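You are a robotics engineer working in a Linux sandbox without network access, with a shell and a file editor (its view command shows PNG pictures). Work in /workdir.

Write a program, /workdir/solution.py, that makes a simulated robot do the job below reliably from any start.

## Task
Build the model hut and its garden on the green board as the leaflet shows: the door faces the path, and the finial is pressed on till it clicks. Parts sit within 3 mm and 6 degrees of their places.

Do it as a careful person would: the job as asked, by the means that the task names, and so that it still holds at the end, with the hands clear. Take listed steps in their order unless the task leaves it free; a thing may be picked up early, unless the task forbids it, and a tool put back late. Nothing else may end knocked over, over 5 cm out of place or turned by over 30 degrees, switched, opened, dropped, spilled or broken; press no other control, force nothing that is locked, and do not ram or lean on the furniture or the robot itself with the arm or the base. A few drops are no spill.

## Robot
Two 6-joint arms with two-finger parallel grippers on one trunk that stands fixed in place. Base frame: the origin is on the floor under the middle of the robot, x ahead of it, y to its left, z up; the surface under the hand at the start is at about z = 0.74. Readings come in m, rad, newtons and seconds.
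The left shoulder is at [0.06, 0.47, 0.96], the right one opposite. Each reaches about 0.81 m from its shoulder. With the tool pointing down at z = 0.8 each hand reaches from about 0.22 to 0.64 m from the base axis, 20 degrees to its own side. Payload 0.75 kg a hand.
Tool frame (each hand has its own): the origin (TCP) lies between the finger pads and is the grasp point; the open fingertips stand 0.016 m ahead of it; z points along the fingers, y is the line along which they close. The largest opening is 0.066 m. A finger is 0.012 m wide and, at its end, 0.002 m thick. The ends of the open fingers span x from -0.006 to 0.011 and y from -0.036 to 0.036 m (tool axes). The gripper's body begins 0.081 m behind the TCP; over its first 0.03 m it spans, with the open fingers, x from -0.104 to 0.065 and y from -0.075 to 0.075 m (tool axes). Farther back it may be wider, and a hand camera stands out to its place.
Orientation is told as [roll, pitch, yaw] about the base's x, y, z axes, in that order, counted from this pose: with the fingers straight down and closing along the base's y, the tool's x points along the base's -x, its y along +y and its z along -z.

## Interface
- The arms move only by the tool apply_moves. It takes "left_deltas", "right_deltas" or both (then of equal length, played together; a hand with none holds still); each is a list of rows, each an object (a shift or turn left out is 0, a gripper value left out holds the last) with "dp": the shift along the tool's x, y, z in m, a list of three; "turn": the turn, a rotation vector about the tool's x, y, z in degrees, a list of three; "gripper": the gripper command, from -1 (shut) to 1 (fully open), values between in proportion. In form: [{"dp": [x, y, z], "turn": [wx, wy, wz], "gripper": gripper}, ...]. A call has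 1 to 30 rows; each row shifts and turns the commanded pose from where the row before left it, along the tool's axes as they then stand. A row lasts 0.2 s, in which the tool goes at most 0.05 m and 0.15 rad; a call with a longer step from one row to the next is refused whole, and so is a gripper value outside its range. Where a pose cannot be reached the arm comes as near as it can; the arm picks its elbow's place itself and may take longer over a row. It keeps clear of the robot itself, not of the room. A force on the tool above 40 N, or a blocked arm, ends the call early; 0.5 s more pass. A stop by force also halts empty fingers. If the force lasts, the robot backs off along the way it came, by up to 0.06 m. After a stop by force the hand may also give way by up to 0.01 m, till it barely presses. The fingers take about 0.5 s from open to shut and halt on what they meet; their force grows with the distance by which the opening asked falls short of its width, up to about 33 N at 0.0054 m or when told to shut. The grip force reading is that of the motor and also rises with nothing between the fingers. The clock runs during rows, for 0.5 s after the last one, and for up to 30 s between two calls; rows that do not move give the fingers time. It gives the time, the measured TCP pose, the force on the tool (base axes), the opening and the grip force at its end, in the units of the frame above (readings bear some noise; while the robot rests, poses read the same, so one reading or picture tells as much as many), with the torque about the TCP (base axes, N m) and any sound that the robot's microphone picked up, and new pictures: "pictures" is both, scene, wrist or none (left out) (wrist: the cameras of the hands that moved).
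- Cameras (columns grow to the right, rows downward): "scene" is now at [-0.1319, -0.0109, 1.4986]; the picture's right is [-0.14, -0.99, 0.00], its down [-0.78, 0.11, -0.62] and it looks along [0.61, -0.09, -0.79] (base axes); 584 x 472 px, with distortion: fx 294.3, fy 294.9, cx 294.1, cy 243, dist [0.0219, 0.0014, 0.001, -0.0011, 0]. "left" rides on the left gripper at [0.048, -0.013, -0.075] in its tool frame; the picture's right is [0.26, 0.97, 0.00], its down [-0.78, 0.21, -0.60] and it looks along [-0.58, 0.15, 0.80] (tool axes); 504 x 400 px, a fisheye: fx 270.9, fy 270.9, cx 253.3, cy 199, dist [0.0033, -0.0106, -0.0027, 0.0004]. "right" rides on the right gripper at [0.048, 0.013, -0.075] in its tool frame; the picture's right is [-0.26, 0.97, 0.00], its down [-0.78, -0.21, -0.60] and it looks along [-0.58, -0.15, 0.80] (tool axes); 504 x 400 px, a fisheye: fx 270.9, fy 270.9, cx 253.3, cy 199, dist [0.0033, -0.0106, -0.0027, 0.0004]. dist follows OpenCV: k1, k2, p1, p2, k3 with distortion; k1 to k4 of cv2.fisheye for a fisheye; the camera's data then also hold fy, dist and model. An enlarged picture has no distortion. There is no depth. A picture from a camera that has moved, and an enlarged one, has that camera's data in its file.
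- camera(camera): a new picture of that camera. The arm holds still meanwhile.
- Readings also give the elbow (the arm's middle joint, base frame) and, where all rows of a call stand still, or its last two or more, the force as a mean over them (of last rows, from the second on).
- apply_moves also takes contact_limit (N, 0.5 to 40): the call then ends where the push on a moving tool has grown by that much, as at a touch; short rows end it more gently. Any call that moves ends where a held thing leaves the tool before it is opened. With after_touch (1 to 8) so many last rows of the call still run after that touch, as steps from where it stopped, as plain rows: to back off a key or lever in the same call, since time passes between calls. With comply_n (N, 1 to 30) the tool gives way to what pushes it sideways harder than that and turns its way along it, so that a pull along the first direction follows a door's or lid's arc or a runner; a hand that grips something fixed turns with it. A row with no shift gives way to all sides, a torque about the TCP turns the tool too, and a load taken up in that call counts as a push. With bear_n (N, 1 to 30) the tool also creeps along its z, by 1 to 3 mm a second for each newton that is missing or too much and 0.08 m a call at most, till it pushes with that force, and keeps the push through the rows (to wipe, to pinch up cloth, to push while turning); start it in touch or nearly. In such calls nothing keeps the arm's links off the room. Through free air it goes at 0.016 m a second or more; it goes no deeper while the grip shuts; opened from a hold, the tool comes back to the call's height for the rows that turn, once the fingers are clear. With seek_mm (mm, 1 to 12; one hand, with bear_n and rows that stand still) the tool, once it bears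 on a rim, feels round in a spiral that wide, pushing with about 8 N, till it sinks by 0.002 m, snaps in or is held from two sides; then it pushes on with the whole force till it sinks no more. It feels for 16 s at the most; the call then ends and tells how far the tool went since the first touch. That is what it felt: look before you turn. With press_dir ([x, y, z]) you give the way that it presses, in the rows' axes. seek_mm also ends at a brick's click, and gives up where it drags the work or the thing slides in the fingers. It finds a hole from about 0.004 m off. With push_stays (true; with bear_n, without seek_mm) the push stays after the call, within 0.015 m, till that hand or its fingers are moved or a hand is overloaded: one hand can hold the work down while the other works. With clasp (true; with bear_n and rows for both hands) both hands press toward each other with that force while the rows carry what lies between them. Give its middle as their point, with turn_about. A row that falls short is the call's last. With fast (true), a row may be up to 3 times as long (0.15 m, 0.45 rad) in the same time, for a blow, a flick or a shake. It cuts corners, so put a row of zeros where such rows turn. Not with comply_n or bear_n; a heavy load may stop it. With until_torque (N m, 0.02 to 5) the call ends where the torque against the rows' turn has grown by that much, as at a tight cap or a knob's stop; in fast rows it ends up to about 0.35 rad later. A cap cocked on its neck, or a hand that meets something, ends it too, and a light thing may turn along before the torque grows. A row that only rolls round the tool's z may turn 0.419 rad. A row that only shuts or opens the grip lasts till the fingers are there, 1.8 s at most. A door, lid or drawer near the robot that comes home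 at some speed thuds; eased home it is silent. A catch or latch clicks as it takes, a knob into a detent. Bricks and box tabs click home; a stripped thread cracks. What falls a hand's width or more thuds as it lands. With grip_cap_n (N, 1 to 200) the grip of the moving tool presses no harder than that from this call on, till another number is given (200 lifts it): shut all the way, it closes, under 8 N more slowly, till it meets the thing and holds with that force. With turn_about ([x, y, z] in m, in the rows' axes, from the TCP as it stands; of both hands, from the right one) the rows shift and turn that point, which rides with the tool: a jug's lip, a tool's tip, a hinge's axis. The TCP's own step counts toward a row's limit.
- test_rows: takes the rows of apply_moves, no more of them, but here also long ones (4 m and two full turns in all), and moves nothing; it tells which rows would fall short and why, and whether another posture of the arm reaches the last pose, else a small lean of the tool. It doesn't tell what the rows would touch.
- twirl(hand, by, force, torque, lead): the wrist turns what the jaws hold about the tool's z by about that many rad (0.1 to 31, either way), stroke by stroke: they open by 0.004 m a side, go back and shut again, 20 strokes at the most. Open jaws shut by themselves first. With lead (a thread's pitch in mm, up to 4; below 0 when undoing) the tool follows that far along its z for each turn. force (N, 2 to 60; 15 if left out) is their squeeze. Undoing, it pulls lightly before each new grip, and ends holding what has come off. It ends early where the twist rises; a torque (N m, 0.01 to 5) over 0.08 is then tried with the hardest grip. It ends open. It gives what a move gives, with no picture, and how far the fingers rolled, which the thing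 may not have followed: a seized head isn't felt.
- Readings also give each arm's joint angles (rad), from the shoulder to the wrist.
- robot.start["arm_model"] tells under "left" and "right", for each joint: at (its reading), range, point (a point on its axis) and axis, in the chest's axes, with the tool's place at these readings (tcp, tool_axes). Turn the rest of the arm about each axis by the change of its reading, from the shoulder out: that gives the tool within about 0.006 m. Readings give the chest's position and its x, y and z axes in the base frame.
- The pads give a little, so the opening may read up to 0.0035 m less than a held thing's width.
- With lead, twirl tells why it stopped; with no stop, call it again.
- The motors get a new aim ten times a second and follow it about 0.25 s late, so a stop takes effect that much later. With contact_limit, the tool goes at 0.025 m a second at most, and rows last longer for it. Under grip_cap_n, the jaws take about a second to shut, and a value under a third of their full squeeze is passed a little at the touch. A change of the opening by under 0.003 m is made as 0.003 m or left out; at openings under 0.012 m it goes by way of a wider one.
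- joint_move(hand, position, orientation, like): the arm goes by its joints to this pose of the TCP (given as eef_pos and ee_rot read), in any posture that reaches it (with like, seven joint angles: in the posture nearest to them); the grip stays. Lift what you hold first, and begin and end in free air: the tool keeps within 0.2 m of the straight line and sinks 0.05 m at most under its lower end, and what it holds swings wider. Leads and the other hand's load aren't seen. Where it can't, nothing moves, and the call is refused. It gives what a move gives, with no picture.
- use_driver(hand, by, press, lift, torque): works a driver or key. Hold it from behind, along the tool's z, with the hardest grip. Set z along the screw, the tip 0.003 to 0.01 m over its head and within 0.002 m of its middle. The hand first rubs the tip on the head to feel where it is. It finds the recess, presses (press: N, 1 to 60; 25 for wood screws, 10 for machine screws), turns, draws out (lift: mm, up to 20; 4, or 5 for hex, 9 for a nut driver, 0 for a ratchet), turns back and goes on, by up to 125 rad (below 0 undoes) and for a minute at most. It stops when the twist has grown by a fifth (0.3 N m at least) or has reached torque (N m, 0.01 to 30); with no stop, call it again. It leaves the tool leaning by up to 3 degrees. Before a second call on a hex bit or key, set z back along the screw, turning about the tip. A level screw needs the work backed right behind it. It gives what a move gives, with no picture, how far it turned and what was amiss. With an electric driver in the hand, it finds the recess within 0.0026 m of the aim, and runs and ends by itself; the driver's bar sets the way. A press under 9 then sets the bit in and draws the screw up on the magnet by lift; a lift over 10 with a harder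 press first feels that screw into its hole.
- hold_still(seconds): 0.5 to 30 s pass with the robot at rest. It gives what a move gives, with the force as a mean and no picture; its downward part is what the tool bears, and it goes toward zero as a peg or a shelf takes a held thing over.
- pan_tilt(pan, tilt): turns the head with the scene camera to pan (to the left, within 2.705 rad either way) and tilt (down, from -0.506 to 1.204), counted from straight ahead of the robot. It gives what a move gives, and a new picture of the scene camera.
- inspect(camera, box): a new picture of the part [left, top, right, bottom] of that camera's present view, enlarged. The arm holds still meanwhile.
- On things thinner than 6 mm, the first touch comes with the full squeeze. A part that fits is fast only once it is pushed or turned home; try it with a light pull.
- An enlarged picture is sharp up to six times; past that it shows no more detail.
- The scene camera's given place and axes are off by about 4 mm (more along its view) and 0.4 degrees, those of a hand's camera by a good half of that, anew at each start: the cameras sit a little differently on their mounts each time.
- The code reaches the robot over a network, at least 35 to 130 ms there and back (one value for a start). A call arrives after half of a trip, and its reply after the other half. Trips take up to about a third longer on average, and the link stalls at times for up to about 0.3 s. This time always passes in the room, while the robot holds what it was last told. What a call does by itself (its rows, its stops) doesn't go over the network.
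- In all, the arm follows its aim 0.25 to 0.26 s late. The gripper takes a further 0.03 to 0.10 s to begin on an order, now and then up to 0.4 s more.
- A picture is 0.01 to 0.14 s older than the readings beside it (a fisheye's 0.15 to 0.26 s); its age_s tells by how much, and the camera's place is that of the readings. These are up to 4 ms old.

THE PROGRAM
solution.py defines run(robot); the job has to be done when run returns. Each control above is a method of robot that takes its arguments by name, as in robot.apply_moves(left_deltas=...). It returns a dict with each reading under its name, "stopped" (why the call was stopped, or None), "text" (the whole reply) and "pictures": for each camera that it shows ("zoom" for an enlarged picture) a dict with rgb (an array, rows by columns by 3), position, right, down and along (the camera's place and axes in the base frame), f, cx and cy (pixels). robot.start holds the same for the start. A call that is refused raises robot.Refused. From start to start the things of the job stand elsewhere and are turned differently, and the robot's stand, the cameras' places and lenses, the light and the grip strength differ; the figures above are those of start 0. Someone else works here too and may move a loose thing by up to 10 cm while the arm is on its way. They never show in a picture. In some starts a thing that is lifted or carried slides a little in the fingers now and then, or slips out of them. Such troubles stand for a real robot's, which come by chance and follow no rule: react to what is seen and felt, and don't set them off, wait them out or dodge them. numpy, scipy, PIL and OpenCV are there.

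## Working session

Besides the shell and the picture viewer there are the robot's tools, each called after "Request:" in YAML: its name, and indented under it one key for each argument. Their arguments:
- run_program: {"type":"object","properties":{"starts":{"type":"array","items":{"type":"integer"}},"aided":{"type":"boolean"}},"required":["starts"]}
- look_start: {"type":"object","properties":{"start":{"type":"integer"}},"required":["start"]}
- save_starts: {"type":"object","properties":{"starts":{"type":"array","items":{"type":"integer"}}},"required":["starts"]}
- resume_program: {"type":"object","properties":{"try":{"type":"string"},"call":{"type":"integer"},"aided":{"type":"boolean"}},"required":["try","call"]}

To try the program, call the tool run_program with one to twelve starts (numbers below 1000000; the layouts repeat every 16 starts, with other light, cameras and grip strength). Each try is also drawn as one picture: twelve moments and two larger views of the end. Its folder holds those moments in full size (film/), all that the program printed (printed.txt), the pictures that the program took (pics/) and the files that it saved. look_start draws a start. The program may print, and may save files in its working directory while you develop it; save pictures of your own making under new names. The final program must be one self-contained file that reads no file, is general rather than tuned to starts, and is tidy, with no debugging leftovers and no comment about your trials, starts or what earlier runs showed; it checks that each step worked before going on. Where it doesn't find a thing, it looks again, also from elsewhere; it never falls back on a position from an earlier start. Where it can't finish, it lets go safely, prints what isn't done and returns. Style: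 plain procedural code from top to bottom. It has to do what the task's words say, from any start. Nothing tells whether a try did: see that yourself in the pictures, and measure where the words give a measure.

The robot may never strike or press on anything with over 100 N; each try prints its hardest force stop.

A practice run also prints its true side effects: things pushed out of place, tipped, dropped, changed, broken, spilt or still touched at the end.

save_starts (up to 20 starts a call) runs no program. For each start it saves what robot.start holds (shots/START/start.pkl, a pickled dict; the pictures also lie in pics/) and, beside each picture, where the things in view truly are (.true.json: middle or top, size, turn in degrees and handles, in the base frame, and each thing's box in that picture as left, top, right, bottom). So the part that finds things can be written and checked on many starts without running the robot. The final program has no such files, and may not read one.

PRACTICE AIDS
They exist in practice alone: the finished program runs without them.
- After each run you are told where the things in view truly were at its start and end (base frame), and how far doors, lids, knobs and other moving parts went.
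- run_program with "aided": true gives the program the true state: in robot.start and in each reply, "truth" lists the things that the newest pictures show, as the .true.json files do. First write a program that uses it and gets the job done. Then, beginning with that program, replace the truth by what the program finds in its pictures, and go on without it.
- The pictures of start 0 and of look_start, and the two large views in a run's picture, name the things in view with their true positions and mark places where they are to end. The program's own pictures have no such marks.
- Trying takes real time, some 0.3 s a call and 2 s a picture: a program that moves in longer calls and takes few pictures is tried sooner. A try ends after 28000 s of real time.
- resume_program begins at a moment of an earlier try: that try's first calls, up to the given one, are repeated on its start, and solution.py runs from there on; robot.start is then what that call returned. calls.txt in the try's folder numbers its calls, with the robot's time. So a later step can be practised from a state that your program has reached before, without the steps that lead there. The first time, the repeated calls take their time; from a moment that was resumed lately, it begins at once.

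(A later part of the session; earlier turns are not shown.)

```bash
cd /workdir && head -c 6000 runs/030_start1098/log.txt; ls runs/030_start1098
```

```text
1 c5 t10 fit ['s'] True 0.3s board 0.98/342 [-0.5 1.0 -0.0][-0.0 -0.0 -3.7] |
2 c7 t10 fit ['s'] True 0.4s rack 0.93/613 [0.4 0.3 -0.0][0.0 0.0 -2.1] |
3 c9 t10 fit ['s'] True 0.2s tray 0.94/342 [1.2 -0.3 -0.0][-0.0 0.0 0.6] |
4 c12 t26 fit ['s'] True 0.3s leaflet 0.68/150 [0.4 2.1 0.0][0.0 0.0 0.8] |
5 c13 t26 fit ['s'] False 0.3s leaflet 0.29/150 [0.0 0.0 0.0][0.0 0.0 0.0] |
6 c14 t26 fit ['s'] False 0.3s leaflet 0.13/150 [0.0 0.0 0.0][0.0 0.0 0.0] |
7 c15 t26 fit ['s'] False 0.2s leaflet 0.25/150 [0.0 0.0 0.0][0.0 0.0 0.0] |
8 c17 t34 fit ['r'] True 0.4s board 0.91/263 [0.7 0.6 -0.0][-0.0 0.0 0.0] |
9 c19 t37 fit ['r'] True 0.4s board 0.98/230 [0.8 0.3 -0.0][0.0 0.0 0.0] |
10 c22 t47 fit ['r'] True 0.3s board 0.98/256 [0.3 0.4 0.0][-0.0 0.0 -0.0] |
11 c25 t58 fit ['r'] True 0.2s  |
12 c27 t64 fit ['r'] True 0.2s  |
13 c29 t66 fit ['r'] True 0.2s  |
14 c32 t75 fit ['r'] True 0.3s board 0.99/296 [0.1 0.1 0.0][-0.0 -0.0 -0.0] |
15 c35 t84 fit ['r'] True 0.2s board 0.98/259 [-0.1 0.0 0.0][-0.0 0.0 -0.0] |
16 c37 t90 fit ['s'] True 0.3s board 0.99/341 [0.0 0.2 -0.0][0.0 -0.0 0.1] |
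17 c39 t96 fit ['l'] True 0.3s board 0.96/226 [0.2 -0.5 -0.0][0.0 0.0 -0.0] |
18 c41 t99 fit ['l'] True 0.3s board 0.98/235 [0.4 -1.0 -0.0][0.0 -0.0 -0.1] |
19 c44 t109 fit ['l'] True 0.3s board 0.99/267 [0.3 -1.0 0.0][0.0 -0.0 -0.1] |
20 c47 t120 fit ['l'] True 0.4s  |
21 c49 t126 fit ['l'] True 0.3s  | leaflet=0.19/16
22 c51 t129 fit ['l'] True 0.2s  |
23 c54 t139 fit ['l'] True 0.2s board 0.98/269 [-0.1 0.2 -0.0][0.0 -0.0 0.1] |
24 c57 t148 fit ['l'] True 0.2s board 0.98/251 [-0.0 0.1 -0.0][0.0 -0.0 0.0] |
25 c59 t154 fit ['s'] True 0.4s board 0.99/341 [0.1 0.1 -0.0][0.0 -0.0 -0.0] |
25 c59 t154 > draw_near [486.1 -3.5 739.8][0.0 -0.1 25.6]
25 c59 t154 > grasp left board tilt 0
26 c64 t192 fit ['l', 'l', 's'] False 0.7s board 0.10/730 [0.0 0.0 0.0][0.0 0.0 0.0] | board=0.10/730 leaflet=0.30/49
27 c64 t192 fit ['l', 'l', 's'] False 0.9s board 0.48/729 [0.0 0.0 0.0][0.0 0.0 0.0] |
28 c64 t192 fit ['l', 'l', 's'] False 0.9s board 0.49/729 [0.0 0.0 0.0][0.0 0.0 0.0] |
28 c64 t192 < grasp False w66.0 [425.2 42.7 768.8][95.9 152.3 0.1]
28 c64 t192 > withdraw 
28 c67 t205 < withdraw None 
28 c67 t205 > seek board[486 -3 740]
29 c68 t205 fit ['s'] False 0.4s board 0.25/344 [0.0 0.0 0.0][0.0 0.0 0.0] |
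30 c70 t205 fit ['s'] True 0.4s board 0.99/342 [2.4 0.3 -0.0][0.0 -0.0 -1.6] |
30 c70 t205 < seek True board[421.8 -18.7 740.0][0.0 -0.0 20.5]
30 c70 t205 < draw_near None [421.8 -18.7 740.0][0.0 -0.0 20.5]
30 c70 t205 DUMP post
30 c70 t205 > grasp left post tilt -12
31 c75 t226 fit ['l', 'l', 's'] True 0.9s post 0.97/127 [0.8 1.3 0.1][0.1 -0.0 -0.1] |
31 c75 t226 > line_up [-1.7 4.4 39.2][0.7 0.6 0.0]
31 c77 t231 < line_up True [-1.0 0.3 12.3][0.1 0.3 0.1]
32 c80 t231 fit ['l', 'l', 's'] True 0.6s post 0.86/139 [-0.0 0.0 0.0][0.0 -0.0 0.0] |
32 c81 t234   cr [0.5 -0.2 -5.0] ()  left [0.6 -0.2 0.8] sl [-0.2 0.9 0.3 0.9 -0.8 0.3] F [-3 1 4] w36.0
32 c82 t236   cr [0.6 -0.2 -5.0] ()  left [-0.1 -0.2 0.6] sl [-0.0 0.8 0.3 0.9 -1.0 0.5] F [-2 0 3] w36.0
32 c83 t237   cr [-0.1 -0.2 -0.8] ()  left [-0.0 -0.1 0.5] sl [-0.1 0.9 -0.0 0.5 -1.0 -0.0] F [-5 1 4] w36.0
32 c84 t239 < grasp True w19.2 [0.2 0.0 -0.7][-0.0 -0.5 0.0]
32 c84 t239 > lift 
32 c85 t241   cr [0.0 0.0 5.0] ()  left [0.1 0.2 1.0] sl [0.0 0.2 -1.0 -0.7 1.0 -0.5] F [-7 1 -2] w19.2
32 c86 t243   cr [0.1 0.2 5.0] ()  left [0.6 0.4 -0.2] sl [-0.3 -0.7 -1.2 -0.9 1.0 -0.4] F [-2 1 -7] w19.2
32 c87 t244   cr [0.6 0.4 5.0] ()  left [0.2 0.6 0.7] sl [0.5 -1.0 0.1 -0.9 0.9 -0.4] F [9 -2 -7] w19.2
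32 c88 t246   cr [0.2 0.6 5.0] ()  left [0.5 0.4 0.4] sl [1.1 -1.0 0.4 -1.1 0.6 -0.8] F [11 -2 -6] w19.2
33 c92 t248 fit ['l', 'l', 's'] True 0.9s post 0.83/119 [-0.0 0.2 0.2][0.4 -0.3 0.2] |
33 c92 t248 < lift True 
33 c92 t248 > place post
34 c96 t256 fit ['l', 'l', 's'] True 0.7s post 0.92/149 [0.3 0.1 1.5][0.2 0.0 -0.1] board 0.91/447 [0.2 -0.3 -0.2][-0.0 -0.0 -0.0] |
34 c96 t256 > line_up [-3.4 3.2 21.5][0.9 -0.4 -0.2]
34 c98 t261 < line_up True [-1.3 0.7 9.2][0.2 -0.1 -0.1]
35 c101 t261 fit ['l', 'l', 's'] True 0.3s post 0.89/146 [0.1 0.1 0.2][0.1 -0.0 -0.0] board 0.96/376 [0.0 -0.0 -0.0][-0.0 -0.0 0.0] |
35 c101 t261 > sink [-1.5 0.3 9.3][0.1 -0.1 -0.1]
35 c102 t263   cr [1.5 -0.3 -3.0] ()  left [0.6 -0.2 2.1] sl [0.6 1.0 0.5 -1.0 0.2 -0.4] F [-3 4 3] w19.2
35 c103 t265   cr [0.6 -0.2 -2.0] ()  left [-0.8 -0.8 1.3] sl [0.4 0.9 0.8 -1.2 -1.0 -0.2] F [0 -1 4] w19.2
35 c104 t267   cr [-0.8 -0.8 -3.0] (0.0,)  left [-1.3 -0.1 -0.6] sl [0.9 1.3 1.8 -1.0 -1.0 -0.5] F [3 -5 7] w19.2
35 c105 t268   cr [-1.3 -0.1 -3.0] (0.0,)  left [-1.1 -0.0 -2.9] sl [-0.8 1.5 1.7 -0.2 -0.6 -0.2] F [1 -1 7] w19.2
35 c106 t270   cr [-1.1 -0.0 -1.5] (1.0,)  left [-0.1 -0.1 -1.2] sl [-1.8 0.9 0.1 0.7 0.4 0.5] F [-3 7 2] w19.2
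35 c107 t272   cr [-0.1 -0.1 -1.5] (2.5,)  left [0.4 -0.7 0.5] sl [-1.3 0.6 1.2 -0.2 -0.7 -0.1] F [4 -6 3] w19.2
35 c108 t273   cr [0.3 -0.5 -4.3] (0.0,)  left [-0.1 -0.4 0.0] sl [-1.2 0.9 1.1 0.2 -0.8 0.1] F [2 -3 4] w19.2
35 c108 t273 < sink 0.0017 [-0.0 0.6 -8.3][-0.2 -0.1 0.3]
36 c111 t273 fit ['l', 'l', 's'] True 0.5s post 0.88/90 [0.2 -0.0 0.4][-0.1 -0.1 0.0] |
37 c116 t279 fit ['l', 'l', 's'] True 0.7s post 0.97/133 [-0.2 -0.0 -0.3][0.0 -0.4 0.3] board 0.92/653 [-0.1 -0.1 -0.0][0.0 -0.0 -0.0] |
37 c116 t279 < place True [0.1 -0.3 0.4]
37 c116 t279 DUMP post
37 c116 t279 > grasp left post tilt 0
38 c121 t287 fit ['l', 'l', 's'] True 0.9s post 0.85/115 [0.1 0.1 0.0][0.0 -0.0 0.0] |
38 c121 t287 > line_up [-4.0 1.1 39.1][-0.7 0.7 0.4]
38 c123 t293 < line_up True [-1.4 -0.6 9.7][0.1 0.4 0.3]
39 c126 t293 fit ['l', 'l', 's'] True 0.5s post 0.90/117 [0.0 0.1 0.0][0.0 -0.0 0.0] |
39 c127 t296   cr [1.6 0.8 -5.0] ()  left [0.2 0.2 -0.7] sl [0.3 0.9 1.0 1.1 -1.1 0.6] F [2 -1 4] w36.0
39 c128 t297   cr [0.2 0.2 -4.9] ()  left [-0.3 -0.6 1.6] sl [0.4 0.9 1.2 1.1 -0.9 0.7] F [3 -1 4] w36.0
39 c129 t299   cr [-0.3 -0.6 1.6] ()  left [0.8 -0.8 2.3] sl [-0.1 0.9 -0.5 1.1 1.0 0.1] F [-11 calls.txt
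f001_0.jpg
f002_0.jpg
f003_0.jpg
f004_0.jpg
f005_0.jpg
f006_0.jpg
f007_0.jpg
f008_0.jpg
f009_0.jpg
f010_0.jpg
f011_0.jpg
f012_0.jpg
f013_0.jpg
f014_0.jpg
f015_0.jpg
f016_0.jpg
f017_0.jpg
f018_0.jpg
f019_0.jpg
f020_0.jpg
f021_0.jpg
f022_0.jpg
f023_0.jpg
f024_0.jpg
f025_0.jpg
f026_0.jpg
f026_1.jpg
f026_2.jpg
f027_0.jpg
f027_1.jpg
f027_2.jpg
f028_0.jpg
f028_1.jpg
f028_2.jpg
f029_0.jpg
f030_0.jpg
f031_0.jpg
f031_1.jpg
f031_2.jpg
f032_0.jpg
f032_1.jpg
f032_2.jpg
f033_0.jpg
f033_1.jpg
f033_2.jpg
f034_0.jpg
f034_1.jpg
f034_2.jpg
f035_0.jpg
f035_1.jpg
f035_2.jpg
f036_0.jpg
f036_1.jpg
f036_2.jpg
f037_0.jpg
f037_1.jpg
f037_2.jpg
f038_0.jpg
f038_1.jpg
f038_2.jpg
f039_0.jpg
f039_1.jpg
f039_2.jpg
f040_0.jpg
f040_1.jpg
f040_2.jpg
f041_0.jpg
f041_1.jpg
f041_2.jpg
f042_0.jpg
f042_1.jpg
f042_2.jpg
f043_0.jpg
f043_1.jpg
f043_2.jpg
f044_0.jpg
f044_1.jpg
f044_2.jpg
f045_0.jpg
f045_1.jpg
f045_2.jpg
f046_0.jpg
f046_1.jpg
f046_2.jpg
f047_0.jpg
f047_1.jpg
f047_2.jpg
f048_0.jpg
f048_1.jpg
f048_2.jpg
f049_0.jpg
f049_1.jpg
f049_2.jpg
f050_0.jpg
f050_1.jpg
f050_2.jpg
f051_0.jpg
f051_1.jpg
f051_2.jpg
f052_0.jpg
f052_1.jpg
f052_2.jpg
f053_0.jpg
f053_1.jpg
f053_2.jpg
f054_0.jpg
f054_1.jpg
f054_2.jpg
f055_0.jpg
f055_1.jpg
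f055_2.jpg
f056_0.jpg
f056_1.jpg
f056_2.jpg
f057_0.jpg
f057_1.jpg
f057_2.jpg
f058_0.jpg
f058_1.jpg
f058_2.jpg
f059_0.jpg
f059_1.jpg
f059_2.jpg
f060_0.jpg
f060_1.jpg
f060_2.jpg
f061_0.jpg
f061_1.jpg
f061_2.jpg
f062_0.jpg
f062_1.jpg
f062_2.jpg
f063_0.jpg
f063_1.jpg
f063_2.jpg
f064_0.jpg
f064_1.jpg
f064_2.jpg
f065_0.jpg
f065_1.jpg
f065_2.jpg
f066_0.jpg
f066_1.jpg
f066_2.jpg
f067_0.jpg
f067_1.jpg
f067_2.jpg
f068_0.jpg
f068_1.jpg
f068_2.jpg
f069_0.jpg
f069_1.jpg
f069_2.jpg
f070_0.jpg
f070_1.jpg
f070_2.jpg
f071_0.jpg
f071_1.jpg
f071_2.jpg
f072_0.jpg
f072_1.jpg
f072_2.jpg
f073_0.jpg
f073_1.jpg
f073_2.jpg
f074_0.jpg
f074_1.jpg
f074_2.jpg
f075_0.jpg
f075_1.jpg
f075_2.jpg
f076_0.jpg
f076_1.jpg
f076_2.jpg
f077_0.jpg
f077_1.jpg
f077_2.jpg
f078_0.jpg
f078_1.jpg
f078_2.jpg
f079_0.jpg
f079_1.jpg
f079_2.jpg
f080_0.jpg
f080_1.jpg
f080_2.jpg
f081_0.jpg
f081_1.jpg
f081_2.jpg
f082_0.jpg
f082_1.jpg
f082_2.jpg
f083_0.jpg
f083_1.jpg
f083_2.jpg
f084_0.jpg
f084_1.jpg
f084_2.jpg
f085_0.jpg
f085_1.jpg
f085_2.jpg
f086_0.jpg
f086_1.jpg
f086_2.jpg
f087_0.jpg
f087_1.jpg
f087_2.jpg
f088_0.jpg
f088_1.jpg
f088_2.jpg
f089_0.jpg
f089_1.jpg
f089_2.jpg
f090_0.jpg
f090_1.jpg
f090_2.jpg
f091_0.jpg
f091_1.jpg
f091_2.jpg
f092_0.jpg
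f092_1.jpg
f092_2.jpg
f093_0.jpg
f093_1.jpg
f093_2.jpg
f094_0.jpg
f094_1.jpg
f094_2.jpg
f095_0.jpg
f095_1.jpg
f095_2.jpg
f096_0.jpg
f096_1.jpg
f096_2.jpg
f097_0.jpg
f097_1.jpg
f097_2.jpg
f098_0.jpg
f098_1.jpg
f098_2.jpg
f099_0.jpg
f099_1.jpg
f099_2.jpg
f100_0.jpg
f100_1.jpg
f100_2.jpg
f101_0.jpg
f101_1.jpg
f101_2.jpg
f102_0.jpg
f102_1.jpg
f102_2.jpg
f103_0.jpg
f103_1.jpg
f103_2.jpg
f104_0.jpg
f104_1.jpg
f104_2.jpg
f105_0.jpg
f105_1.jpg
f105_2.jpg
f106_0.jpg
f106_1.jpg
f106_2.jpg
f107_0.jpg
f107_1.jpg
f107_2.jpg
f108_0.jpg
f108_1.jpg
f108_2.jpg
f109_0.jpg
f109_1.jpg
f109_2.jpg
f110_0.jpg
f110_1.jpg
f110_2.jpg
f111_0.jpg
f111_1.jpg
f111_2.jpg
f112_0.jpg
f112_1.jpg
f112_2.jpg
f113_0.jpg
f113_1.jpg
f113_2.jpg
f114_0.jpg
f114_1.jpg
f114_2.jpg
f115_0.jpg
f115_1.jpg
f115_2.jpg
f116_0.jpg
f116_1.jpg
f116_2.jpg
f117_0.jpg
f117_1.jpg
f117_2.jpg
f118_0.jpg
f118_1.jpg
f118_2.jpg
f119_0.jpg
f119_1.jpg
f119_2.jpg
f120_0.jpg
f120_1.jpg
f120_2.jpg
f121_0.jpg
f121_1.jpg
f121_2.jpg
f122_0.jpg
f122_1.jpg
f122_2.jpg
f123_0.jpg
f123_1.jpg
f123_2.jpg
f124_0.jpg
f124_1.jpg
f124_2.jpg
f125_0.jpg
f125_1.jpg
f125_2.jpg
f126_0.jpg
f126_1.jpg
f126_2.jpg
f127_0.jpg
f127_1.jpg
f127_2.jpg
f128_0.jpg
f128_1.jpg
f128_2.jpg
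f129_0.jpg
f129_1.jpg
f129_2.jpg
f130_0.jpg
f130_1.jpg
f130_2.jpg
f131_0.jpg
f131_1.jpg
f131_2.jpg
f132_0.jpg
f132_1.jpg
f132_2.jpg
f133_0.jpg
f133_1.jpg
f133_2.jpg
f134_0.jpg
f134_1.jpg
f134_2.jpg
f135_0.jpg
f135_1.jpg
f135_2.jpg
f136_0.jpg
f136_1.jpg
f136_2.jpg
f137_0.jpg
f137_1.jpg
f137_2.jpg
f138_0.jpg
f138_1.jpg
f138_2.jpg
f139_0.jpg
f139_1.jpg
f139_2.jpg
f140_0.jpg
f140_1.jpg
f140_2.jpg
f141_0.jpg
f141_1.jpg
f141_2.jpg
f142_0.jpg
f142_1.jpg
f142_2.jpg
f143_0.jpg
f143_1.jpg
f143_2.jpg
f144_0.jpg
f144_1.jpg
f144_2.jpg
f145_0.jpg
f145_1.jpg
f145_2.jpg
f146_0.jpg
f146_1.jpg
f146_2.jpg
f147_0.jpg
f147_1.jpg
f147_2.jpg
f148_0.jpg
f148_1.jpg
f148_2.jpg
f149_0.jpg
f149_1.jpg
f149_2.jpg
f150_0.jpg
f150_1.jpg
f150_2.jpg
f151_0.jpg
f151_1.jpg
f151_2.jpg
f152_0.jpg
f152_1.jpg
f152_2.jpg
f153_0.jpg
f153_1.jpg
f153_2.jpg
f154_0.jpg
f154_1.jpg
f154_2.jpg
f155_0.jpg
f155_1.jpg
f155_2.jpg
f156_0.jpg
f156_1.jpg
f156_2.jpg
f157_0.jpg
f157_1.jpg
f157_2.jpg
f158_0.jpg
f158_1.jpg
f158_2.jpg
f159_0.jpg
f159_1.jpg
f159_2.jpg
f160_0.jpg
f160_1.jpg
f160_2.jpg
f161_0.jpg
f161_1.jpg
f161_2.jpg
f162_0.jpg
f162_1.jpg
f162_2.jpg
f163_0.jpg
f163_1.jpg
f163_2.jpg
f164_0.jpg
f164_1.jpg
f164_2.jpg
f165_0.jpg
f165_1.jpg
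f165_2.jpg
f166_0.jpg
f166_1.jpg
f166_2.jpg
f167_0.jpg
f167_1.jpg
f167_2.jpg
f168_0.jpg
f168_1.jpg
f168_2.jpg
f169_0.jpg
f169_1.jpg
f169_2.jpg
f170_0.jpg
f170_1.jpg
f170_2.jpg
f171_0.jpg
f171_1.jpg
f171_2.jpg
f172_0.jpg
f172_1.jpg
f172_2.jpg
f173_0.jpg
f173_1.jpg
f173_2.jpg
f174_0.jpg
f174_1.jpg
f174_2.jpg
f175_0.jpg
f175_1.jpg
f175_2.jpg
f176_0.jpg
f176_1.jpg
f176_2.jpg
f177_0.jpg
f177_1.jpg
f177_2.jpg
f178_0.jpg
f178_1.jpg
f178_2.jpg
f179_0.jpg
f179_1.jpg
f179_2.jpg
f180_0.jpg
f180_1.jpg
f180_2.jpg
f181_0.jpg
f181_1.jpg
f181_2.jpg
f182_0.jpg
f182_1.jpg
f182_2.jpg
f183_0.jpg
f183_1.jpg
f183_2.jpg
f184_0.jpg
f184_1.jpg
f184_2.jpg
f185_0.jpg
f185_1.jpg
f185_2.jpg
f186_0.jpg
f186_1.jpg
f186_2.jpg
f187_0.jpg
f187_1.jpg
f187_2.jpg
f188_0.jpg
f188_1.jpg
f188_2.jpg
f189_0.jpg
f189_1.jpg
f189_2.jpg
f190_0.jpg
f190_1.jpg
f190_2.jpg
f191_0.jpg
f191_1.jpg
f191_2.jpg
f192_0.jpg
f192_1.jpg
f192_2.jpg
f193_0.jpg
f193_1.jpg
f193_2.jpg
f194_0.jpg
f194_1.jpg
f194_2.jpg
f195_0.jpg
f195_1.jpg
f195_2.jpg
f196_0.jpg
f196_1.jpg
f196_2.jpg
f197_0.jpg
f197_1.jpg
f197_2.jpg
f198_0.jpg
f198_1.jpg
f198_2.jpg
f199_0.jpg
f199_1.jpg
f199_2.jpg
f200_0.jpg
f200_1.jpg
f200_2.jpg
f201_0.jpg
f201_1.jpg
f201_2.jpg
f202_0.jpg
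f202_1.jpg
f202_2.jpg
f203_0.jpg
f203_1.jpg
f203_2.jpg
f204_0.jpg
f204_1.jpg
f204_2.jpg
f205_0.jpg
f205_1.jpg
f205_2.jpg
f206_0.jpg
f206_1.jpg
f206_2.jpg
f207_0.jpg
f207_1.jpg
f207_2.jpg
f208_0.jpg
f208_1.jpg
f208_2.jpg
f209_0.jpg
f209_1.jpg
f209_2.jpg
f210_0.jpg
f210_1.jpg
f210_2.jpg
f211_0.jpg
f211_1.jpg
f211_2.jpg
f212_0.jpg
f212_1.jpg
f212_2.jpg
f213_0.jpg
f213_1.jpg
f213_2.jpg
f214_0.jpg
f214_1.jpg
f214_2.jpg
f215_0.jpg
f215_1.jpg
f215_2.jpg
f216_0.jpg
f216_1.jpg
f216_2.jpg
f217_0.jpg
f217_1.jpg
f217_2.jpg
f218_0.jpg
f218_1.jpg
f218_2.jpg
f219_0.jpg
f219_1.jpg
f219_2.jpg
f220_0.jpg
f220_1.jpg
f220_2.jpg
f221_0.jpg
f221_1.jpg
f221_2.jpg
f222_0.jpg
f222_1.jpg
f222_2.jpg
f223_0.jpg
f223_1.jpg
f223_2.jpg
f224_0.jpg
f224_1.jpg
f224_2.jpg
f225_0.jpg
f225_1.jpg
f225_2.jpg
f226_0.jpg
f226_1.jpg
f226_2.jpg
f227_0.jpg
f227_1.jpg
f227_2.jpg
f228_0.jpg
f228_1.jpg
f228_2.jpg
f229_0.jpg
f229_1.jpg
f229_2.jpg
f230_0.jpg
f230_1.jpg
f230_2.jpg
f231_0.jpg
f231_1.jpg
f231_2.jpg
f232_0.jpg
f232_1.jpg
f232_2.jpg
f233_0.jpg
f233_1.jpg
f233_2.jpg
f234_0.jpg
f234_1.jpg
f234_2.jpg
f235_0.jpg
f235_1.jpg
f235_2.jpg
f236_0.jpg
f236_1.jpg
f236_2.jpg
f237_0.jpg
f237_1.jpg
f237_2.jpg
f238_0.jpg
f238_1.jpg
f238_2.jpg
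f239_0.jpg
f239_1.jpg
f239_2.jpg
f240_0.jpg
f240_1.jpg
f240_2.jpg
f241_0.jpg
f241_1.jpg
f241_2.jpg
f242_0.jpg
f242_1.jpg
f242_2.jpg
f243_0.jpg
f243_1.jpg
f243_2.jpg
f244_0.jpg
f244_1.jpg
f244_2.jpg
f245_0.jpg
f245_1.jpg
f245_2.jpg
f246_0.jpg
f246_1.jpg
f246_2.jpg
f247_0.jpg
f247_1.jpg
f247_2.jpg
f248_0.jpg
f248_1.jpg
f248_2.jpg
f249_0.jpg
f249_1.jpg
f249_2.jpg
f250_0.jpg
f250_1.jpg
f250_2.jpg
f251_0.jpg
f251_1.jpg
f251_2.jpg
f252_0.jpg
f252_1.jpg
f252_2.jpg
f253_0.jpg
f253_1.jpg
f253_2.jpg
f254_0.jpg
f254_1.jpg
f254_2.jpg
f255_0.jpg
f255_1.jpg
f255_2.jpg
f256_0.jpg
f256_1.jpg
f256_2.jpg
f257_0.jpg
f257_1.jpg
f257_2.jpg
f258_0.jpg
f258_1.jpg
f258_2.jpg
f259_0.jpg
f259_1.jpg
f259_2.jpg
f260_0.jpg
f260_1.jpg
f260_2.jpg
f261_0.jpg
f261_1.jpg
f261_2.jpg
f262_0.jpg
f262_1.jpg
f262_2.jpg
f263_0.jpg
f263_1.jpg
f263_2.jpg
f264_0.jpg
f264_1.jpg
f264_2.jpg
f265_0.jpg
f265_1.jpg
f265_2.jpg
f266_0.jpg
f266_1.jpg
f266_2.jpg
f267_0.jpg
f268_0.jpg
f268_1.jpg
f269_0.jpg
f269_1.jpg
f269_2.jpg
f270_0.jpg
f270_1.jpg
f270_2.jpg
f271_0.jpg
f271_1.jpg
f271_2.jpg
f272_0.jpg
f272_1.jpg
f272_2.jpg
f273_0.jpg
f273_1.jpg
f273_2.jpg
f274_0.jpg
f274_1.jpg
f274_2.jpg
film
film.png
k005.pkl
k006.pkl
k007.pkl
k026.pkl
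k027.pkl
k028.pkl
log.txt
pics
printed.txt
solution.py
steps.pkl
texts.txt
w1018.pkl
w1075.pkl
w1118.pkl
w116.pkl
w1173.pkl
w1216.pkl
w1275.pkl
w1320.pkl
w1373.pkl
w1415.pkl
w162.pkl
w204.pkl
w245.pkl
w286.pkl
w351.pkl
w417.pkl
w485.pkl
w552.pkl
w598.pkl
w640.pkl
w691.pkl
w70.pkl
w769.pkl
w814.pkl
w863.pkl
w913.pkl
w970.pkl
```

```bash
cd /workdir && cat src/a_geom.py src/b_kit.py src/c_arm.py
```

```text
"""Builds the model hut and its garden with two soft arms, guided by their cameras."""
from itertools import islice, product

import cv2
import numpy as np
from scipy.linalg import block_diag
from scipy.spatial import ConvexHull
from scipy.spatial.transform import Rotation

MM = 0.001
DEG = np.pi / 180
UP = np.array([0.0, 0.0, 1.0])
TABLE_Z = 0.74


# ---------------------------------------------------------------- poses

def rot_x(a):
    return np.array([[1, 0, 0], [0, np.cos(a), -np.sin(a)], [0, np.sin(a), np.cos(a)]])


def rot_y(a):
    return np.array([[np.cos(a), 0, np.sin(a)], [0, 1, 0], [-np.sin(a), 0, np.cos(a)]])


def rot_z(a):
    return np.array([[np.cos(a), -np.sin(a), 0], [np.sin(a), np.cos(a), 0], [0, 0, 1]])


def pose(place=(0, 0, 0), turn=None):
    T = np.eye(4)
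    T[:3, 3] = place
    if turn is not None:
        T[:3, :3] = turn
    return T


def inverse(T):
    return pose(-T[:3, :3].T @ T[:3, 3], T[:3, :3].T)


def carry(T, points):
    return np.asarray(points) @ T[:3, :3].T + T[:3, 3]


def turn_of(vector):
    return cv2.Rodrigues(np.asarray(vector, float))[0]


def vector_of(turn):
    return Rotation.from_matrix(turn).as_rotvec()


def step_pose(step):
    return pose(step[:3], turn_of(step[3:]))


def step_of(T):
    return np.concatenate([T[:3, 3], vector_of(T[:3, :3])])


def adjoint(T):
    """Turns a small step along a pose's own axes into the shift and turn that it gives the room's origin."""
    R = T[:3, :3]
    return np.block([[R, np.cross(T[:3, 3], R.T).T], [np.zeros((3, 3)), R]])


def shifted(T, shift):
    return pose(T[:3, 3] + shift, T[:3, :3])


def heading(T):
    return np.arctan2(T[1, 0], T[0, 0])


def lean(T):
    return np.arccos(np.clip(T[2, 2], -1, 1))


def wrapped(angle, period=2 * np.pi):
    return (angle + period / 2) % period - period / 2


def length(v):
    return np.linalg.norm(v, axis=-1)


def unit(v):
    return v / (length(v)[..., None] + 1e-12)


# ---------------------------------------------------------------- solids (sizes in mm)

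def hull(corners, stuff, flat=False):
    """A convex solid. A flat one is a mark on a face: a hole, a path."""
    corners = np.array(corners, float) * MM
    planes = []
    for plane in ConvexHull(corners).equations:
        if not any(np.allclose(plane, other, atol=1e-6) for other in planes):
            planes.append(plane)
    planes = np.array(planes)
    on = np.abs(corners @ planes[:, :3].T + planes[:, 3]) < 1e-7
    edges = []
    for i in range(len(planes)):
        for j in range(i):
            ends = corners[on[:, i] & on[:, j]]
            if len(ends) == 2 and (not flat or max(planes[i, 2], planes[j, 2]) > 0.99):
                edges.append([ends[0], ends[1], planes[i, :3], planes[j, :3]])
    middle = corners.mean(0)
    return {'planes': planes[np.arange(8) % len(planes)], 'edges': np.array(edges), 'stuff': stuff, 'flat': flat,
            'corners': corners, 'middle': middle, 'reach': length(corners - middle).max()}


def box(x, y, z, stuff, flat=False):
    return hull([(a, b, c) for a in x for b in y for c in z], stuff, flat)


def span(middle, width):
    return middle - width / 2, middle + width / 2


def turned(profile, stuff, at=(0, 0), flat=False):
    """A round solid from its outline [(radius, height), ...], as a list of cone slices."""
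    profile = np.array(profile, float) * MM
    at = np.array(at, float) * MM
    sides = unit(np.diff(profile, axis=0)[:, ::-1] * [1, -1])
    slices = []
    for i in range(len(sides)):
        (r0, z0), (r1, z1) = profile[i], profile[i + 1]
        rings = [(r1, z1, sides[i], sides[i + 1] if i + 1 < len(sides) else np.array([0.0, 1.0]))]
        if i == 0 and not flat:
            rings.append((r0, z0, sides[0], np.array([0.0, -1.0])))
        slices.append({'cone': np.array([at[0], at[1], r0, z0, r1, z1]), 'rings': rings, 'side': sides[i],
                       'stuff': stuff, 'flat': flat, 'middle': np.array([at[0], at[1], (z0 + z1) / 2]),
                       'reach': np.hypot(max(r0, r1), (z1 - z0) / 2)})
    return slices


def skin_of(solids):
    """Points along the edges of the solids, for collision tests."""
    points = [np.zeros((0, 3))]
    for solid in solids:
        for a, b, _, _ in solid.get('edges', []):
            points.append(np.linspace(a, b, 2 + int(length(b - a) / (6 * MM))))
        if 'cone' in solid:
            x, y, r0, z0, r1, z1 = solid['cone']
            for r, z in np.linspace((r0, z0), (r1, z1), 2 + int((z1 - z0) / (12 * MM))):
                a = np.linspace(0, 2 * np.pi, 8 + int(r / MM), endpoint=False)
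                points.append(np.column_stack([x + r * np.cos(a), y + r * np.sin(a), z + 0 * a]))
    return np.unique(np.concatenate(points).round(4), axis=0)


def shape(solids, bulk=None):
    """What a thing looks like (solids) and the room that it takes (bulk)."""
    bulk = [solid for solid in solids if not solid['flat']] if bulk is None else bulk
    skin = skin_of(bulk)
    middle = (skin.min(0) + skin.max(0)) / 2
    return {'solids': solids, 'bulk': bulk, 'skin': skin, 'middle': middle, 'reach': length(skin - middle).max()}


def distance_to(solids, points):
    """The signed distance of the nearest of the points from the solids; it errs on the small side."""
    nearest = 9.0
    for solid in solids:
        if 'planes' in solid:
            away = (points @ solid['planes'][:, :3].T + solid['planes'][:, 3]).max(-1)
        else:
            x, y, r0, z0, _, z1 = solid['cone']
            side = (length(points[..., :2] - (x, y)) - r0) * solid['side'][0] + (points[..., 2] - z0) * solid['side'][1]
            away = np.maximum(side, np.maximum(z0 - points[..., 2], points[..., 2] - z1))
        nearest = min(nearest, away.min(initial=9.0))
    return nearest


def gap_between(one, other, T, enough):
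    """The gap between two shapes, the first at pose T in the other's frame, as far as it is under enough."""
    if length(carry(T, one['middle']) - other['middle']) > one['reach'] + other['reach'] + enough:
        return enough
    for a, b, step in ((one, other, T), (other, one, inverse(T))):
        points = carry(step, a['skin'])
        points = points[length(points - b['middle']) < b['reach'] + enough]
        if len(points):
            enough = min(enough, distance_to(b['bulk'], points))
    return enough


def body(name, form=None, T=None, parent=None):
    """A rigid thing; T is its pose in its parent, or in the room if it has none."""
    return {'name': name, **(form or {}), 'T': np.eye(4) if T is None else T, 'parent': parent}


def placed(thing):
    return thing['T'] if thing['parent'] is None else placed(thing['parent']) @ thing['T']


def middle_of(thing):
    return carry(placed(thing), thing['middle'])


def rides_on(thing, other):
    return thing is other or (thing['parent'] is not None and rides_on(thing['parent'], other))


def root_of(thing):
    return thing if thing['parent'] is None else root_of(thing['parent'])


def without(things, *left_out):
    return [thing for thing in things if not any(thing is other for other in left_out)]


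# ---------------------------------------------------------------- the kit

COLOURS = {'table': (215, 180, 135), 'lawn': (145, 205, 115), 'hole': (73, 113, 57), 'path': (255, 240, 180),
           'bark': (150, 105, 75), 'holder': (195, 150, 104), 'wall': (255, 215, 88), 'white': (245, 235, 215),
           'pane': (115, 155, 200), 'tile': (215, 115, 78), 'peg': (230, 185, 130), 'blue': (90, 130, 190),
           'gold': (235, 185, 75), 'fir': (85, 145, 88), 'leaf': (133, 212, 99), 'dark': (50, 48, 48),
           'shade': (15, 42, 20), 'paper': (250, 255, 255)}
STUFFS = list(COLOURS)

HUT = (-35.0, 30.0)
POST_HOLES = [(HUT[0] + a, HUT[1] + b) for a in (-38, 38) for b in (-38, 38)]
FENCE_SLOTS = [(-92.0, -80.0), (25.0, -80.0), (92.0, -80.0)]
TREE_HOLE = (90.0, 52.0)
BARREL_HOLE = (66.0, -22.0)
LAWN = 20.0


def board_solids():
    top = (LAWN, LAWN + 0.05)
    solids = [box(span(0, 260), span(0, 200), (1.5, LAWN), 'lawn')]
    solids += [box(span(x, 20.8), span(y, 20.8), top, 'hole', True) for x, y in POST_HOLES]
    solids += [box(span(x, 53), span(y, 6.8), top, 'hole', True) for x, y in FENCE_SLOTS]
    solids += turned([(8.4, z) for z in top], 'hole', TREE_HOLE, True)
    solids += turned([(13.4, z) for z in top], 'hole', BARREL_HOLE, True)
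    path = [(-58, -99), (-11.4, -99), (-23.6, -10.7), (-45.8, -10.7)]
    return solids + [hull([(x, y, z) for x, y in path for z in top], 'path', True)]


def post_solids():
    ridges = [box(span(x, 5.95), span(y, 5.95), (0.2, 79.9), 'bark') for x in (-6.8, 6.8) for y in (-6.8, 6.8)]
    return ridges + [box(span(0, 9.7), span(0, 9.7), (0.22, 79.88), 'bark')]


def wall_solids(kind):
    """A wall runs along its x; its outer face looks along -y."""
    solids = [box(span(0, 63.4), span(0, 5.7), (0.3, 69.6), 'wall')]
    if kind == 'door':
        solids.append(box(span(0, 25.6), (-4.6, -2.5), (0.5, 43.7), 'bark'))
    if kind == 'window':
        solids.append(box(span(0, 25.5), (-4.5, -2.5), (28.2, 53.5), 'white'))
        solids += [box(span(x, 9.7), (-4.6, -4.5), span(z, 9.7), 'pane') for x in (-5.8, 5.8) for z in (35, 46.6)]
    return solids


def fence_solids():
    solids = [box(span(0, 51.4), span(0, 5.6), (0.2, 15.6), 'white'), box(span(0, 46), span(0, 3.9), (28.2, 32.8), 'white')]
    for x in (-21.3, -7.1, 7.1, 21.3):
        outline = [(x - 4.4, 15), (x + 4.4, 15), (x + 4.4, 39), (x, 43.7), (x - 4.4, 39)]
        solids.append(hull([(a, y, z) for a, z in outline for y in (-2.8, 2.8)], 'white'))
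    return solids


def block(width, depth, height):
    return [box(span(0, width), span(0, depth), (0, height), 'dark')]


SHAPES = {
    'post': shape(post_solids(), block(20, 20, 80)),
    'door wall': shape(wall_solids('door'), block(64, 6, 70)),
    'window wall': shape(wall_solids('window'), block(64, 6, 70)),
    'plain wall': shape(wall_solids('plain'), block(64, 6, 70)),
    'fence': shape(fence_solids(), block(52, 6, 44)),
    'barrel': shape(turned([(12, 0), (13, 1), (13, 40.6), (11.8, 41.8)], 'blue')),
    'finial': shape(turned([(12, 0), (11.9, 11.4), (11.1, 15), (6, 20), (4, 25), (1.5, 28.5), (0.4, 29.2)], 'gold')),
    'large roof': shape(turned([(32.5, 0), (34, 1.5), (34, 8.5)], 'peg') + turned([(70.3, 8.5), (63.7, 27.5)], 'tile')
                        + turned([(14, 27.5), (14, 40.2), (12.3, 41.8)], 'peg')),
    'medium roof': shape(turned([(64.2, 0), (49.3, 19.7)], 'tile') + turned([(14, 19.7), (14, 32.2), (12.3, 33.8)], 'peg')),
    'small roof': shape(turned([(50.2, 0), (37.4, 12), (23, 20.5), (7, 24.3)], 'tile')
                        + turned([(7, 24.3), (7, 36.2), (5.4, 37.8)], 'peg')),
    'trunk': shape(turned([(7, 0), (8, 1), (8, 54.8)], 'bark') + turned([(4, 54.8), (4, 93.7), (3, 94.7)], 'peg')),
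    'wide crown': shape(turned([(23.6, 0), (27.3, 6.7), (28.1, 15.2), (21, 23.7)], 'fir')
                        + turned([(4.4, 23.7), (4.4, 23.75)], 'shade', flat=True)),
    'small crown': shape(turned([(16.8, 0), (20, 3.9), (20.2, 12), (15.9, 20), (11.6, 25), (2, 29)], 'leaf')),
}
WEIGHTS = {'large roof': 1.5, 'medium roof': 1.1, 'small roof': 0.5}  # in N

# How the kit is packed in its two trays.
RACK = ([('post', x, 125) for x in (-90, -30, 30, 90)]
        + [('window wall', -55, 60), ('plain wall', 55, 60), ('window wall', -55, -5), ('door wall', 55, -5)]
        + [('fence', x, -70) for x in (-83, 0, 83)] + [('barrel', -55, -125), ('finial', 50, -125)])
TRAY = [('trunk', 85, 135), ('large roof', -55, 90), ('medium roof', -60, -75), ('small roof', 76, -108),
        ('wide crown', 86, 2), ('small crown', 85, 78)]
TRAY_FLOOR = 4.0
TRAY_HALF = np.array([135.0, 170.0])
ROUND = [name for name, _, _ in TRAY] + ['barrel', 'finial']
SYMMETRY = {'post': np.pi / 2, 'plain wall': np.pi, 'fence': np.pi, **{name: 0.0 for name in ROUND}}


def tray_shape(holders):
    x, y = TRAY_HALF
    rims = [box(span(side * (x - 2.5), 5), (-y, y), (0, 12), 'table') for side in (-1, 1)]
    rims += [box((-x, x), span(side * (y - 2.5), 5), (0, 12), 'table') for side in (-1, 1)]
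    return shape(holders, rims + [solid for solid in holders if not solid['flat']])


def rack_solids():
    height = (TRAY_FLOOR, 15.8)
    solids = [box(span(0, 215.8), span(125, 35.8), height, 'holder')]
    solids += [box(span(x, 22), span(125, 22), (15.8, 15.85), 'bark', True) for kind, x, _ in RACK if kind == 'post']
    for kind, x, y in RACK:
        if 'wall' in kind or kind == 'fence':
            half = 26 if kind == 'fence' else 32
            for side in (-1, 1):
                solids.append(box(span(x + side * (half + 2.35), 3), span(y, 7.5), height, 'holder'))
                solids += [box(span(x + side * (half - 1.45), 10.6), span(y + face * 5.6, 3.7), height, 'holder')
                           for face in (-1, 1)]
    return solids


def stand_solids():
    _, x, y = TRAY[0]
    return [box(span(x, 35.6), span(y, 35.6), (TRAY_FLOOR, 17.7), 'holder')] + turned([(9, 17.7), (9, 17.75)], 'bark', (x, y), True)


def leaflet_solids():
    """The leaflet leans back on its stand; its x runs along its foot."""
    return [hull([(x, y, z) for x in (-210, 210) for y, z in ((0, 2), (150, 258), (150, 0))], 'paper')]


# ---------------------------------------------------------------- the arms

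SIDES = ('left', 'right')
UPPER_ARM, ELBOW_SKEW, FOREARM, WRIST = np.hypot(0.05955, 0.3), np.arctan2(0.05955, 0.3), 0.3, 0.1998
TOOL_AXES = np.array([[0.0, 0, 1], [0, 1, 0], [-1, 0, 0]])
FINGERS_DOWN = np.diag([-1.0, 1, -1])
FINGERTIP = 16.5
FULL_OPENING = 66.0
STRETCH = 0.602  # the farthest that a wrist gets from its shoulder
ELBOW_STRETCHED = -1.14
PLINTH = np.array([0.19, 0.85])  # the arms keep out of the room behind this x and under this z
JOINTS_LOW = np.array([-2.2, -1.2, -1.5, -2.6, 0.25, -3.0])
JOINTS_HIGH = np.array([2.2, 1.2, 1.3, 2.6, 2.17, 3.0])
GIVE = np.array([5.5, 5.3, 6.2, 12.0, 12.0, 12.0]) * 1e-3  # rad that a joint yields for each N m


def chain(arm, q):
    """The tool's pose at these joint angles, and a point and the axis of each joint."""
    waist = rot_z(q[0])
    fore = waist @ rot_y(q[1] + q[2])
    elbow = arm['shoulder'] + (waist @ rot_y(q[1] + ELBOW_SKEW))[:, 2] * UPPER_ARM
    wrist = elbow + fore[:, 0] * FOREARM
    rolled = fore @ rot_x(q[3])
    R = rolled @ rot_y(q[4]) @ rot_x(q[5]) @ TOOL_AXES
    points = np.array([arm['shoulder'], arm['shoulder'], elbow, wrist, wrist, wrist])
    axes = np.array([UP, waist[:, 1], waist[:, 1], fore[:, 0], rolled[:, 1], R[:, 2]])
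    return pose(wrist + R[:, 2] * WRIST, R), points, axes


def tool_at(arm, q):
    return chain(arm, q)[0]


def joints_for(arm, T):
    """Joint angles for a tool pose, elbow up; a pose out of reach gives the stretched arm."""
    w = T[:3, 3] - T[:3, 2] * WRIST - arm['shoulder']
    out, far = np.hypot(w[0], w[1]), length(w)
    upper = np.arctan2(out, w[2]) - np.arccos(min(1.0, (UPPER_ARM ** 2 + far ** 2 - FOREARM ** 2) / (2 * UPPER_ARM * far)))
    fore = np.arctan2(UPPER_ARM * np.cos(upper) - w[2], out - UPPER_ARM * np.sin(upper))
    waist = np.arctan2(w[1], w[0])
    M = (rot_z(waist) @ rot_y(fore)).T @ T[:3, :3] @ TOOL_AXES.T
    return np.array([waist, upper - ELBOW_SKEW, fore - upper + ELBOW_SKEW, np.arctan2(M[1, 0], -M[2, 0]),
                     np.arccos(np.clip(M[0, 0], -1, 1)), np.arctan2(M[0, 1], M[0, 2])])


def leeway(arm, T):
    """By what angle a true tool pose may change before a joint is at its limit or the arm is stretched."""
    q = joints_for(arm, T) - arm['offsets']
    slack = STRETCH - length(T[:3, 3] - T[:3, 2] * WRIST - arm['shoulder'])
    return min((q - JOINTS_LOW).min(), (JOINTS_HIGH - q).min(), slack / WRIST)


def jacobian(arm, q, point):
    _, points, axes = chain(arm, q)
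    return np.vstack([np.cross(axes, point - points).T, axes.T])


def friction_of(arm, q):
    """For each joint: how far its aim leads it on average, and by how much more or less it must to move it."""
    T, points, _ = chain(arm, q)
    upper, fore = np.maximum(((T[:3, 3] + points[3]) / 2 - points[1:3]) @ rot_z(q[0])[:, 0], 0.15)
    weight = 0.0 if arm['holds'] is None else WEIGHTS.get(arm['holds']['name'], 0.15)
    sag = np.array([0, -9 * upper, -4 * fore, 0, 0, 0]) * 1e-3 + GIVE * jacobian(arm, q, T[:3, 3])[2] * weight
    return sag, np.array([1.6, 30 * upper, 28 * fore, 1.2, 4.0, 1.0]) * 1e-3


def lead_of(arm, force, moment):
    """How far each joint's aim leads it, as the motors' torques tell; they are reported as a damped wrench."""
    effect = jacobian(arm, arm['q'], chain(arm, arm['q'])[1][3])
    wrench = np.concatenate([force, moment])
    return -GIVE * (effect.T @ wrench + np.clip(0.0028 * np.linalg.solve(effect, wrench) * (1, 1, 1, 0, 0, 0), -1.5, 1.5))


def read_pose(reply, side):
    turn = Rotation.from_euler('xyz', reply[side + '_ee_rot']).as_matrix()
    return pose(reply[side + '_eef_pos'], turn @ FINGERS_DOWN)


def finger_solids(y):
    """One finger, its tip at y from the middle."""
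    s = np.sign(y)
    blade = ([(a, y + s * b, FINGERTIP) for a in (-5, 5) for b in (0, 1.5)]
             + [(a, y + s * b, -38) for a in (-24, 16.5) for b in (5.5, 20)])
    return [hull(blade, 'dark'), box((-28, 25), (y + s * 5.5, y + s * 26), (-58, -38), 'dark'),
            box((-21, 18), (y + s * 7, y + s * 25), (-82, -58), 'dark')]


def palm_solids(side):
    y = -15 if side == 'left' else 15
    return [box((-24, 24), (-77, 77), (-110, -80), 'dark'), box((-36, 36), (-35, 35), (-110, -98), 'dark'),
            box((-30, 28), (-28, 28), (-230, -110), 'dark'), box((-107, -30), (-26, 26), (-142, -96), 'dark'),
            box((24, 66), span(y, 24), (-96, -70), 'dark')]


FINGERS = [shape(finger_solids(-1e-6)), shape(finger_solids(1e-6))]
LIMB = shape([box((-200, 25), (-35, 35), (-35, 35), 'dark')])


def hand_pieces(arm, opening):
    """The palm and both fingers, each with its pose in the tool's frame."""
    return [(arm['palm'], np.eye(4))] + [(finger, pose((0, s * opening * MM / 2, 0))) for s, finger in zip((-1, 1), FINGERS)]


def forearm_piece(arm, T):
    _, points, axes = chain(arm, joints_for(arm, T))
    return LIMB, inverse(T) @ pose(points[3], np.column_stack([axes[3], axes[4], np.cross(axes[3], axes[4])]))


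# ---------------------------------------------------------------- what is believed, and how surely

def doubt(shift, turn, about=(0, 0, 0)):
    """How far a thing may be off along and about its own axes (mm, degrees), turning about a point of it."""
    spread = np.diag(np.concatenate([np.broadcast_to(shift, 3) * MM, np.broadcast_to(turn, 3) * DEG]))
    spread[:3, 3:] = np.cross(about, np.eye(3)).T @ spread[3:, 3:]
    return spread


def track(world, thing, spread):
    """Gives a thing six places in the covariance of all that is estimated."""
    thing['slot'] = slice(len(world['cover']), len(world['cover']) + 6)
    world['tracked'].append(thing)
    world['cover'] = block_diag(world['cover'], spread @ spread.T)
    return thing


def loosen(world, thing, spread):
    world['cover'][thing['slot'], thing['slot']] += spread @ spread.T


def fade(world, thing, kept):
    world['cover'][thing['slot']] *= kept
    world['cover'][:, thing['slot']] *= kept


def put(world, thing, parent, T, spread):
    """Believes a thing anew to be at pose T in a parent."""
    thing['parent'], thing['T'] = parent, T
    fade(world, thing, 0.0)
    loosen(world, thing, spread)


def sway(world, thing):
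    """How each estimated value moves a thing, as the shift and turn that it gives the room's origin."""
    effect = np.zeros((6, len(world['cover'])))
    while thing is not None:
        if 'offsets' in thing:
            effect[:, thing['slot']] = jacobian(thing, thing['q'] + thing['offsets'], np.zeros(3))
        elif 'slot' in thing:
            effect[:, thing['slot']] = adjoint(placed(thing))
        thing = thing['parent']
    return effect


def attach(world, thing, parent):
    """From now on the thing rides on the parent."""
    T = placed(thing)
    change = np.eye(len(world['cover']))
    change[thing['slot']] = adjoint(inverse(T)) @ (sway(world, thing) - sway(world, parent))
    world['cover'] = change @ world['cover'] @ change.T
    thing['parent'], thing['T'] = parent, T if parent is None else inverse(placed(parent)) @ T


def snapshot(world):
    return [thing['offsets' if 'offsets' in thing else 'T'] for thing in world['tracked']]


def nudge(world, homes, step):
    """Sets all estimates a step away from a snapshot."""
    for thing, home in zip(world['tracked'], homes):
        if 'offsets' in thing:
            thing['offsets'] = home + step[thing['slot']]
            thing['T'] = tool_at(thing, thing['q'] + thing['offsets'])
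        else:
            thing['T'] = home @ step_pose(step[thing['slot']])


def remember(world):
    return snapshot(world), world['cover'].copy()


def recall(world, belief):
    nudge(world, belief[0], np.zeros(len(belief[1])))
    world['cover'] = belief[1].copy()


WOBBLE = doubt(0.35, 0.08)


def note(world, arm, T):
    """Takes in a new reading of a tool's pose. What the joint offsets leave unexplained fades with the way gone."""
    step = step_of(inverse(arm['read']) @ T)
    kept = np.exp(-length(step[:3]) / 0.06 - length(step[3:]) / 0.4)
    arm['hand']['T'] = step_pose(kept * step_of(arm['hand']['T']))
    fade(world, arm['hand'], kept)
    loosen(world, arm['hand'], WOBBLE * np.sqrt(1 - kept ** 2))
    loosen(world, arm, np.eye(6) * 2e-4 * (1 - kept))
    arm['read'], arm['q'] = T, joints_for(arm, T)
    arm['T'] = tool_at(arm, arm['q'] + arm['offsets'])


def make_arm(world, side, start):
    """An arm's readings are off by an offset in each joint; its camera sits a little off its given place."""
    T = read_pose(start, side)
    arm = body(side, T=T)
    arm.update(shoulder=np.array(start['chest position']) + start['arm_model'][side]['point'][1], read=T,
               offsets=np.zeros(6), lead=np.zeros(6), opening=start[side + '_gripper_width'] / MM,
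               palm=shape(palm_solids(side)), holds=None)
    arm['q'] = joints_for(arm, T)
    track(world, arm, np.diag([0.016, 0.008, 0.008, 0.04, 0.03, 0.035]))
    arm['hand'] = track(world, body(side + ' hand', parent=arm), WOBBLE)
    mount = inverse(T) @ given_pose(start['pictures'][side])
    arm['camera'] = track(world, body(side, T=mount, parent=arm['hand']), doubt((1.8, 1.8, 2.5), 0.25))
    arm['camera'].update(given=mount, whole=make_view(start['pictures'][side], arm['camera']))
    return arm
```

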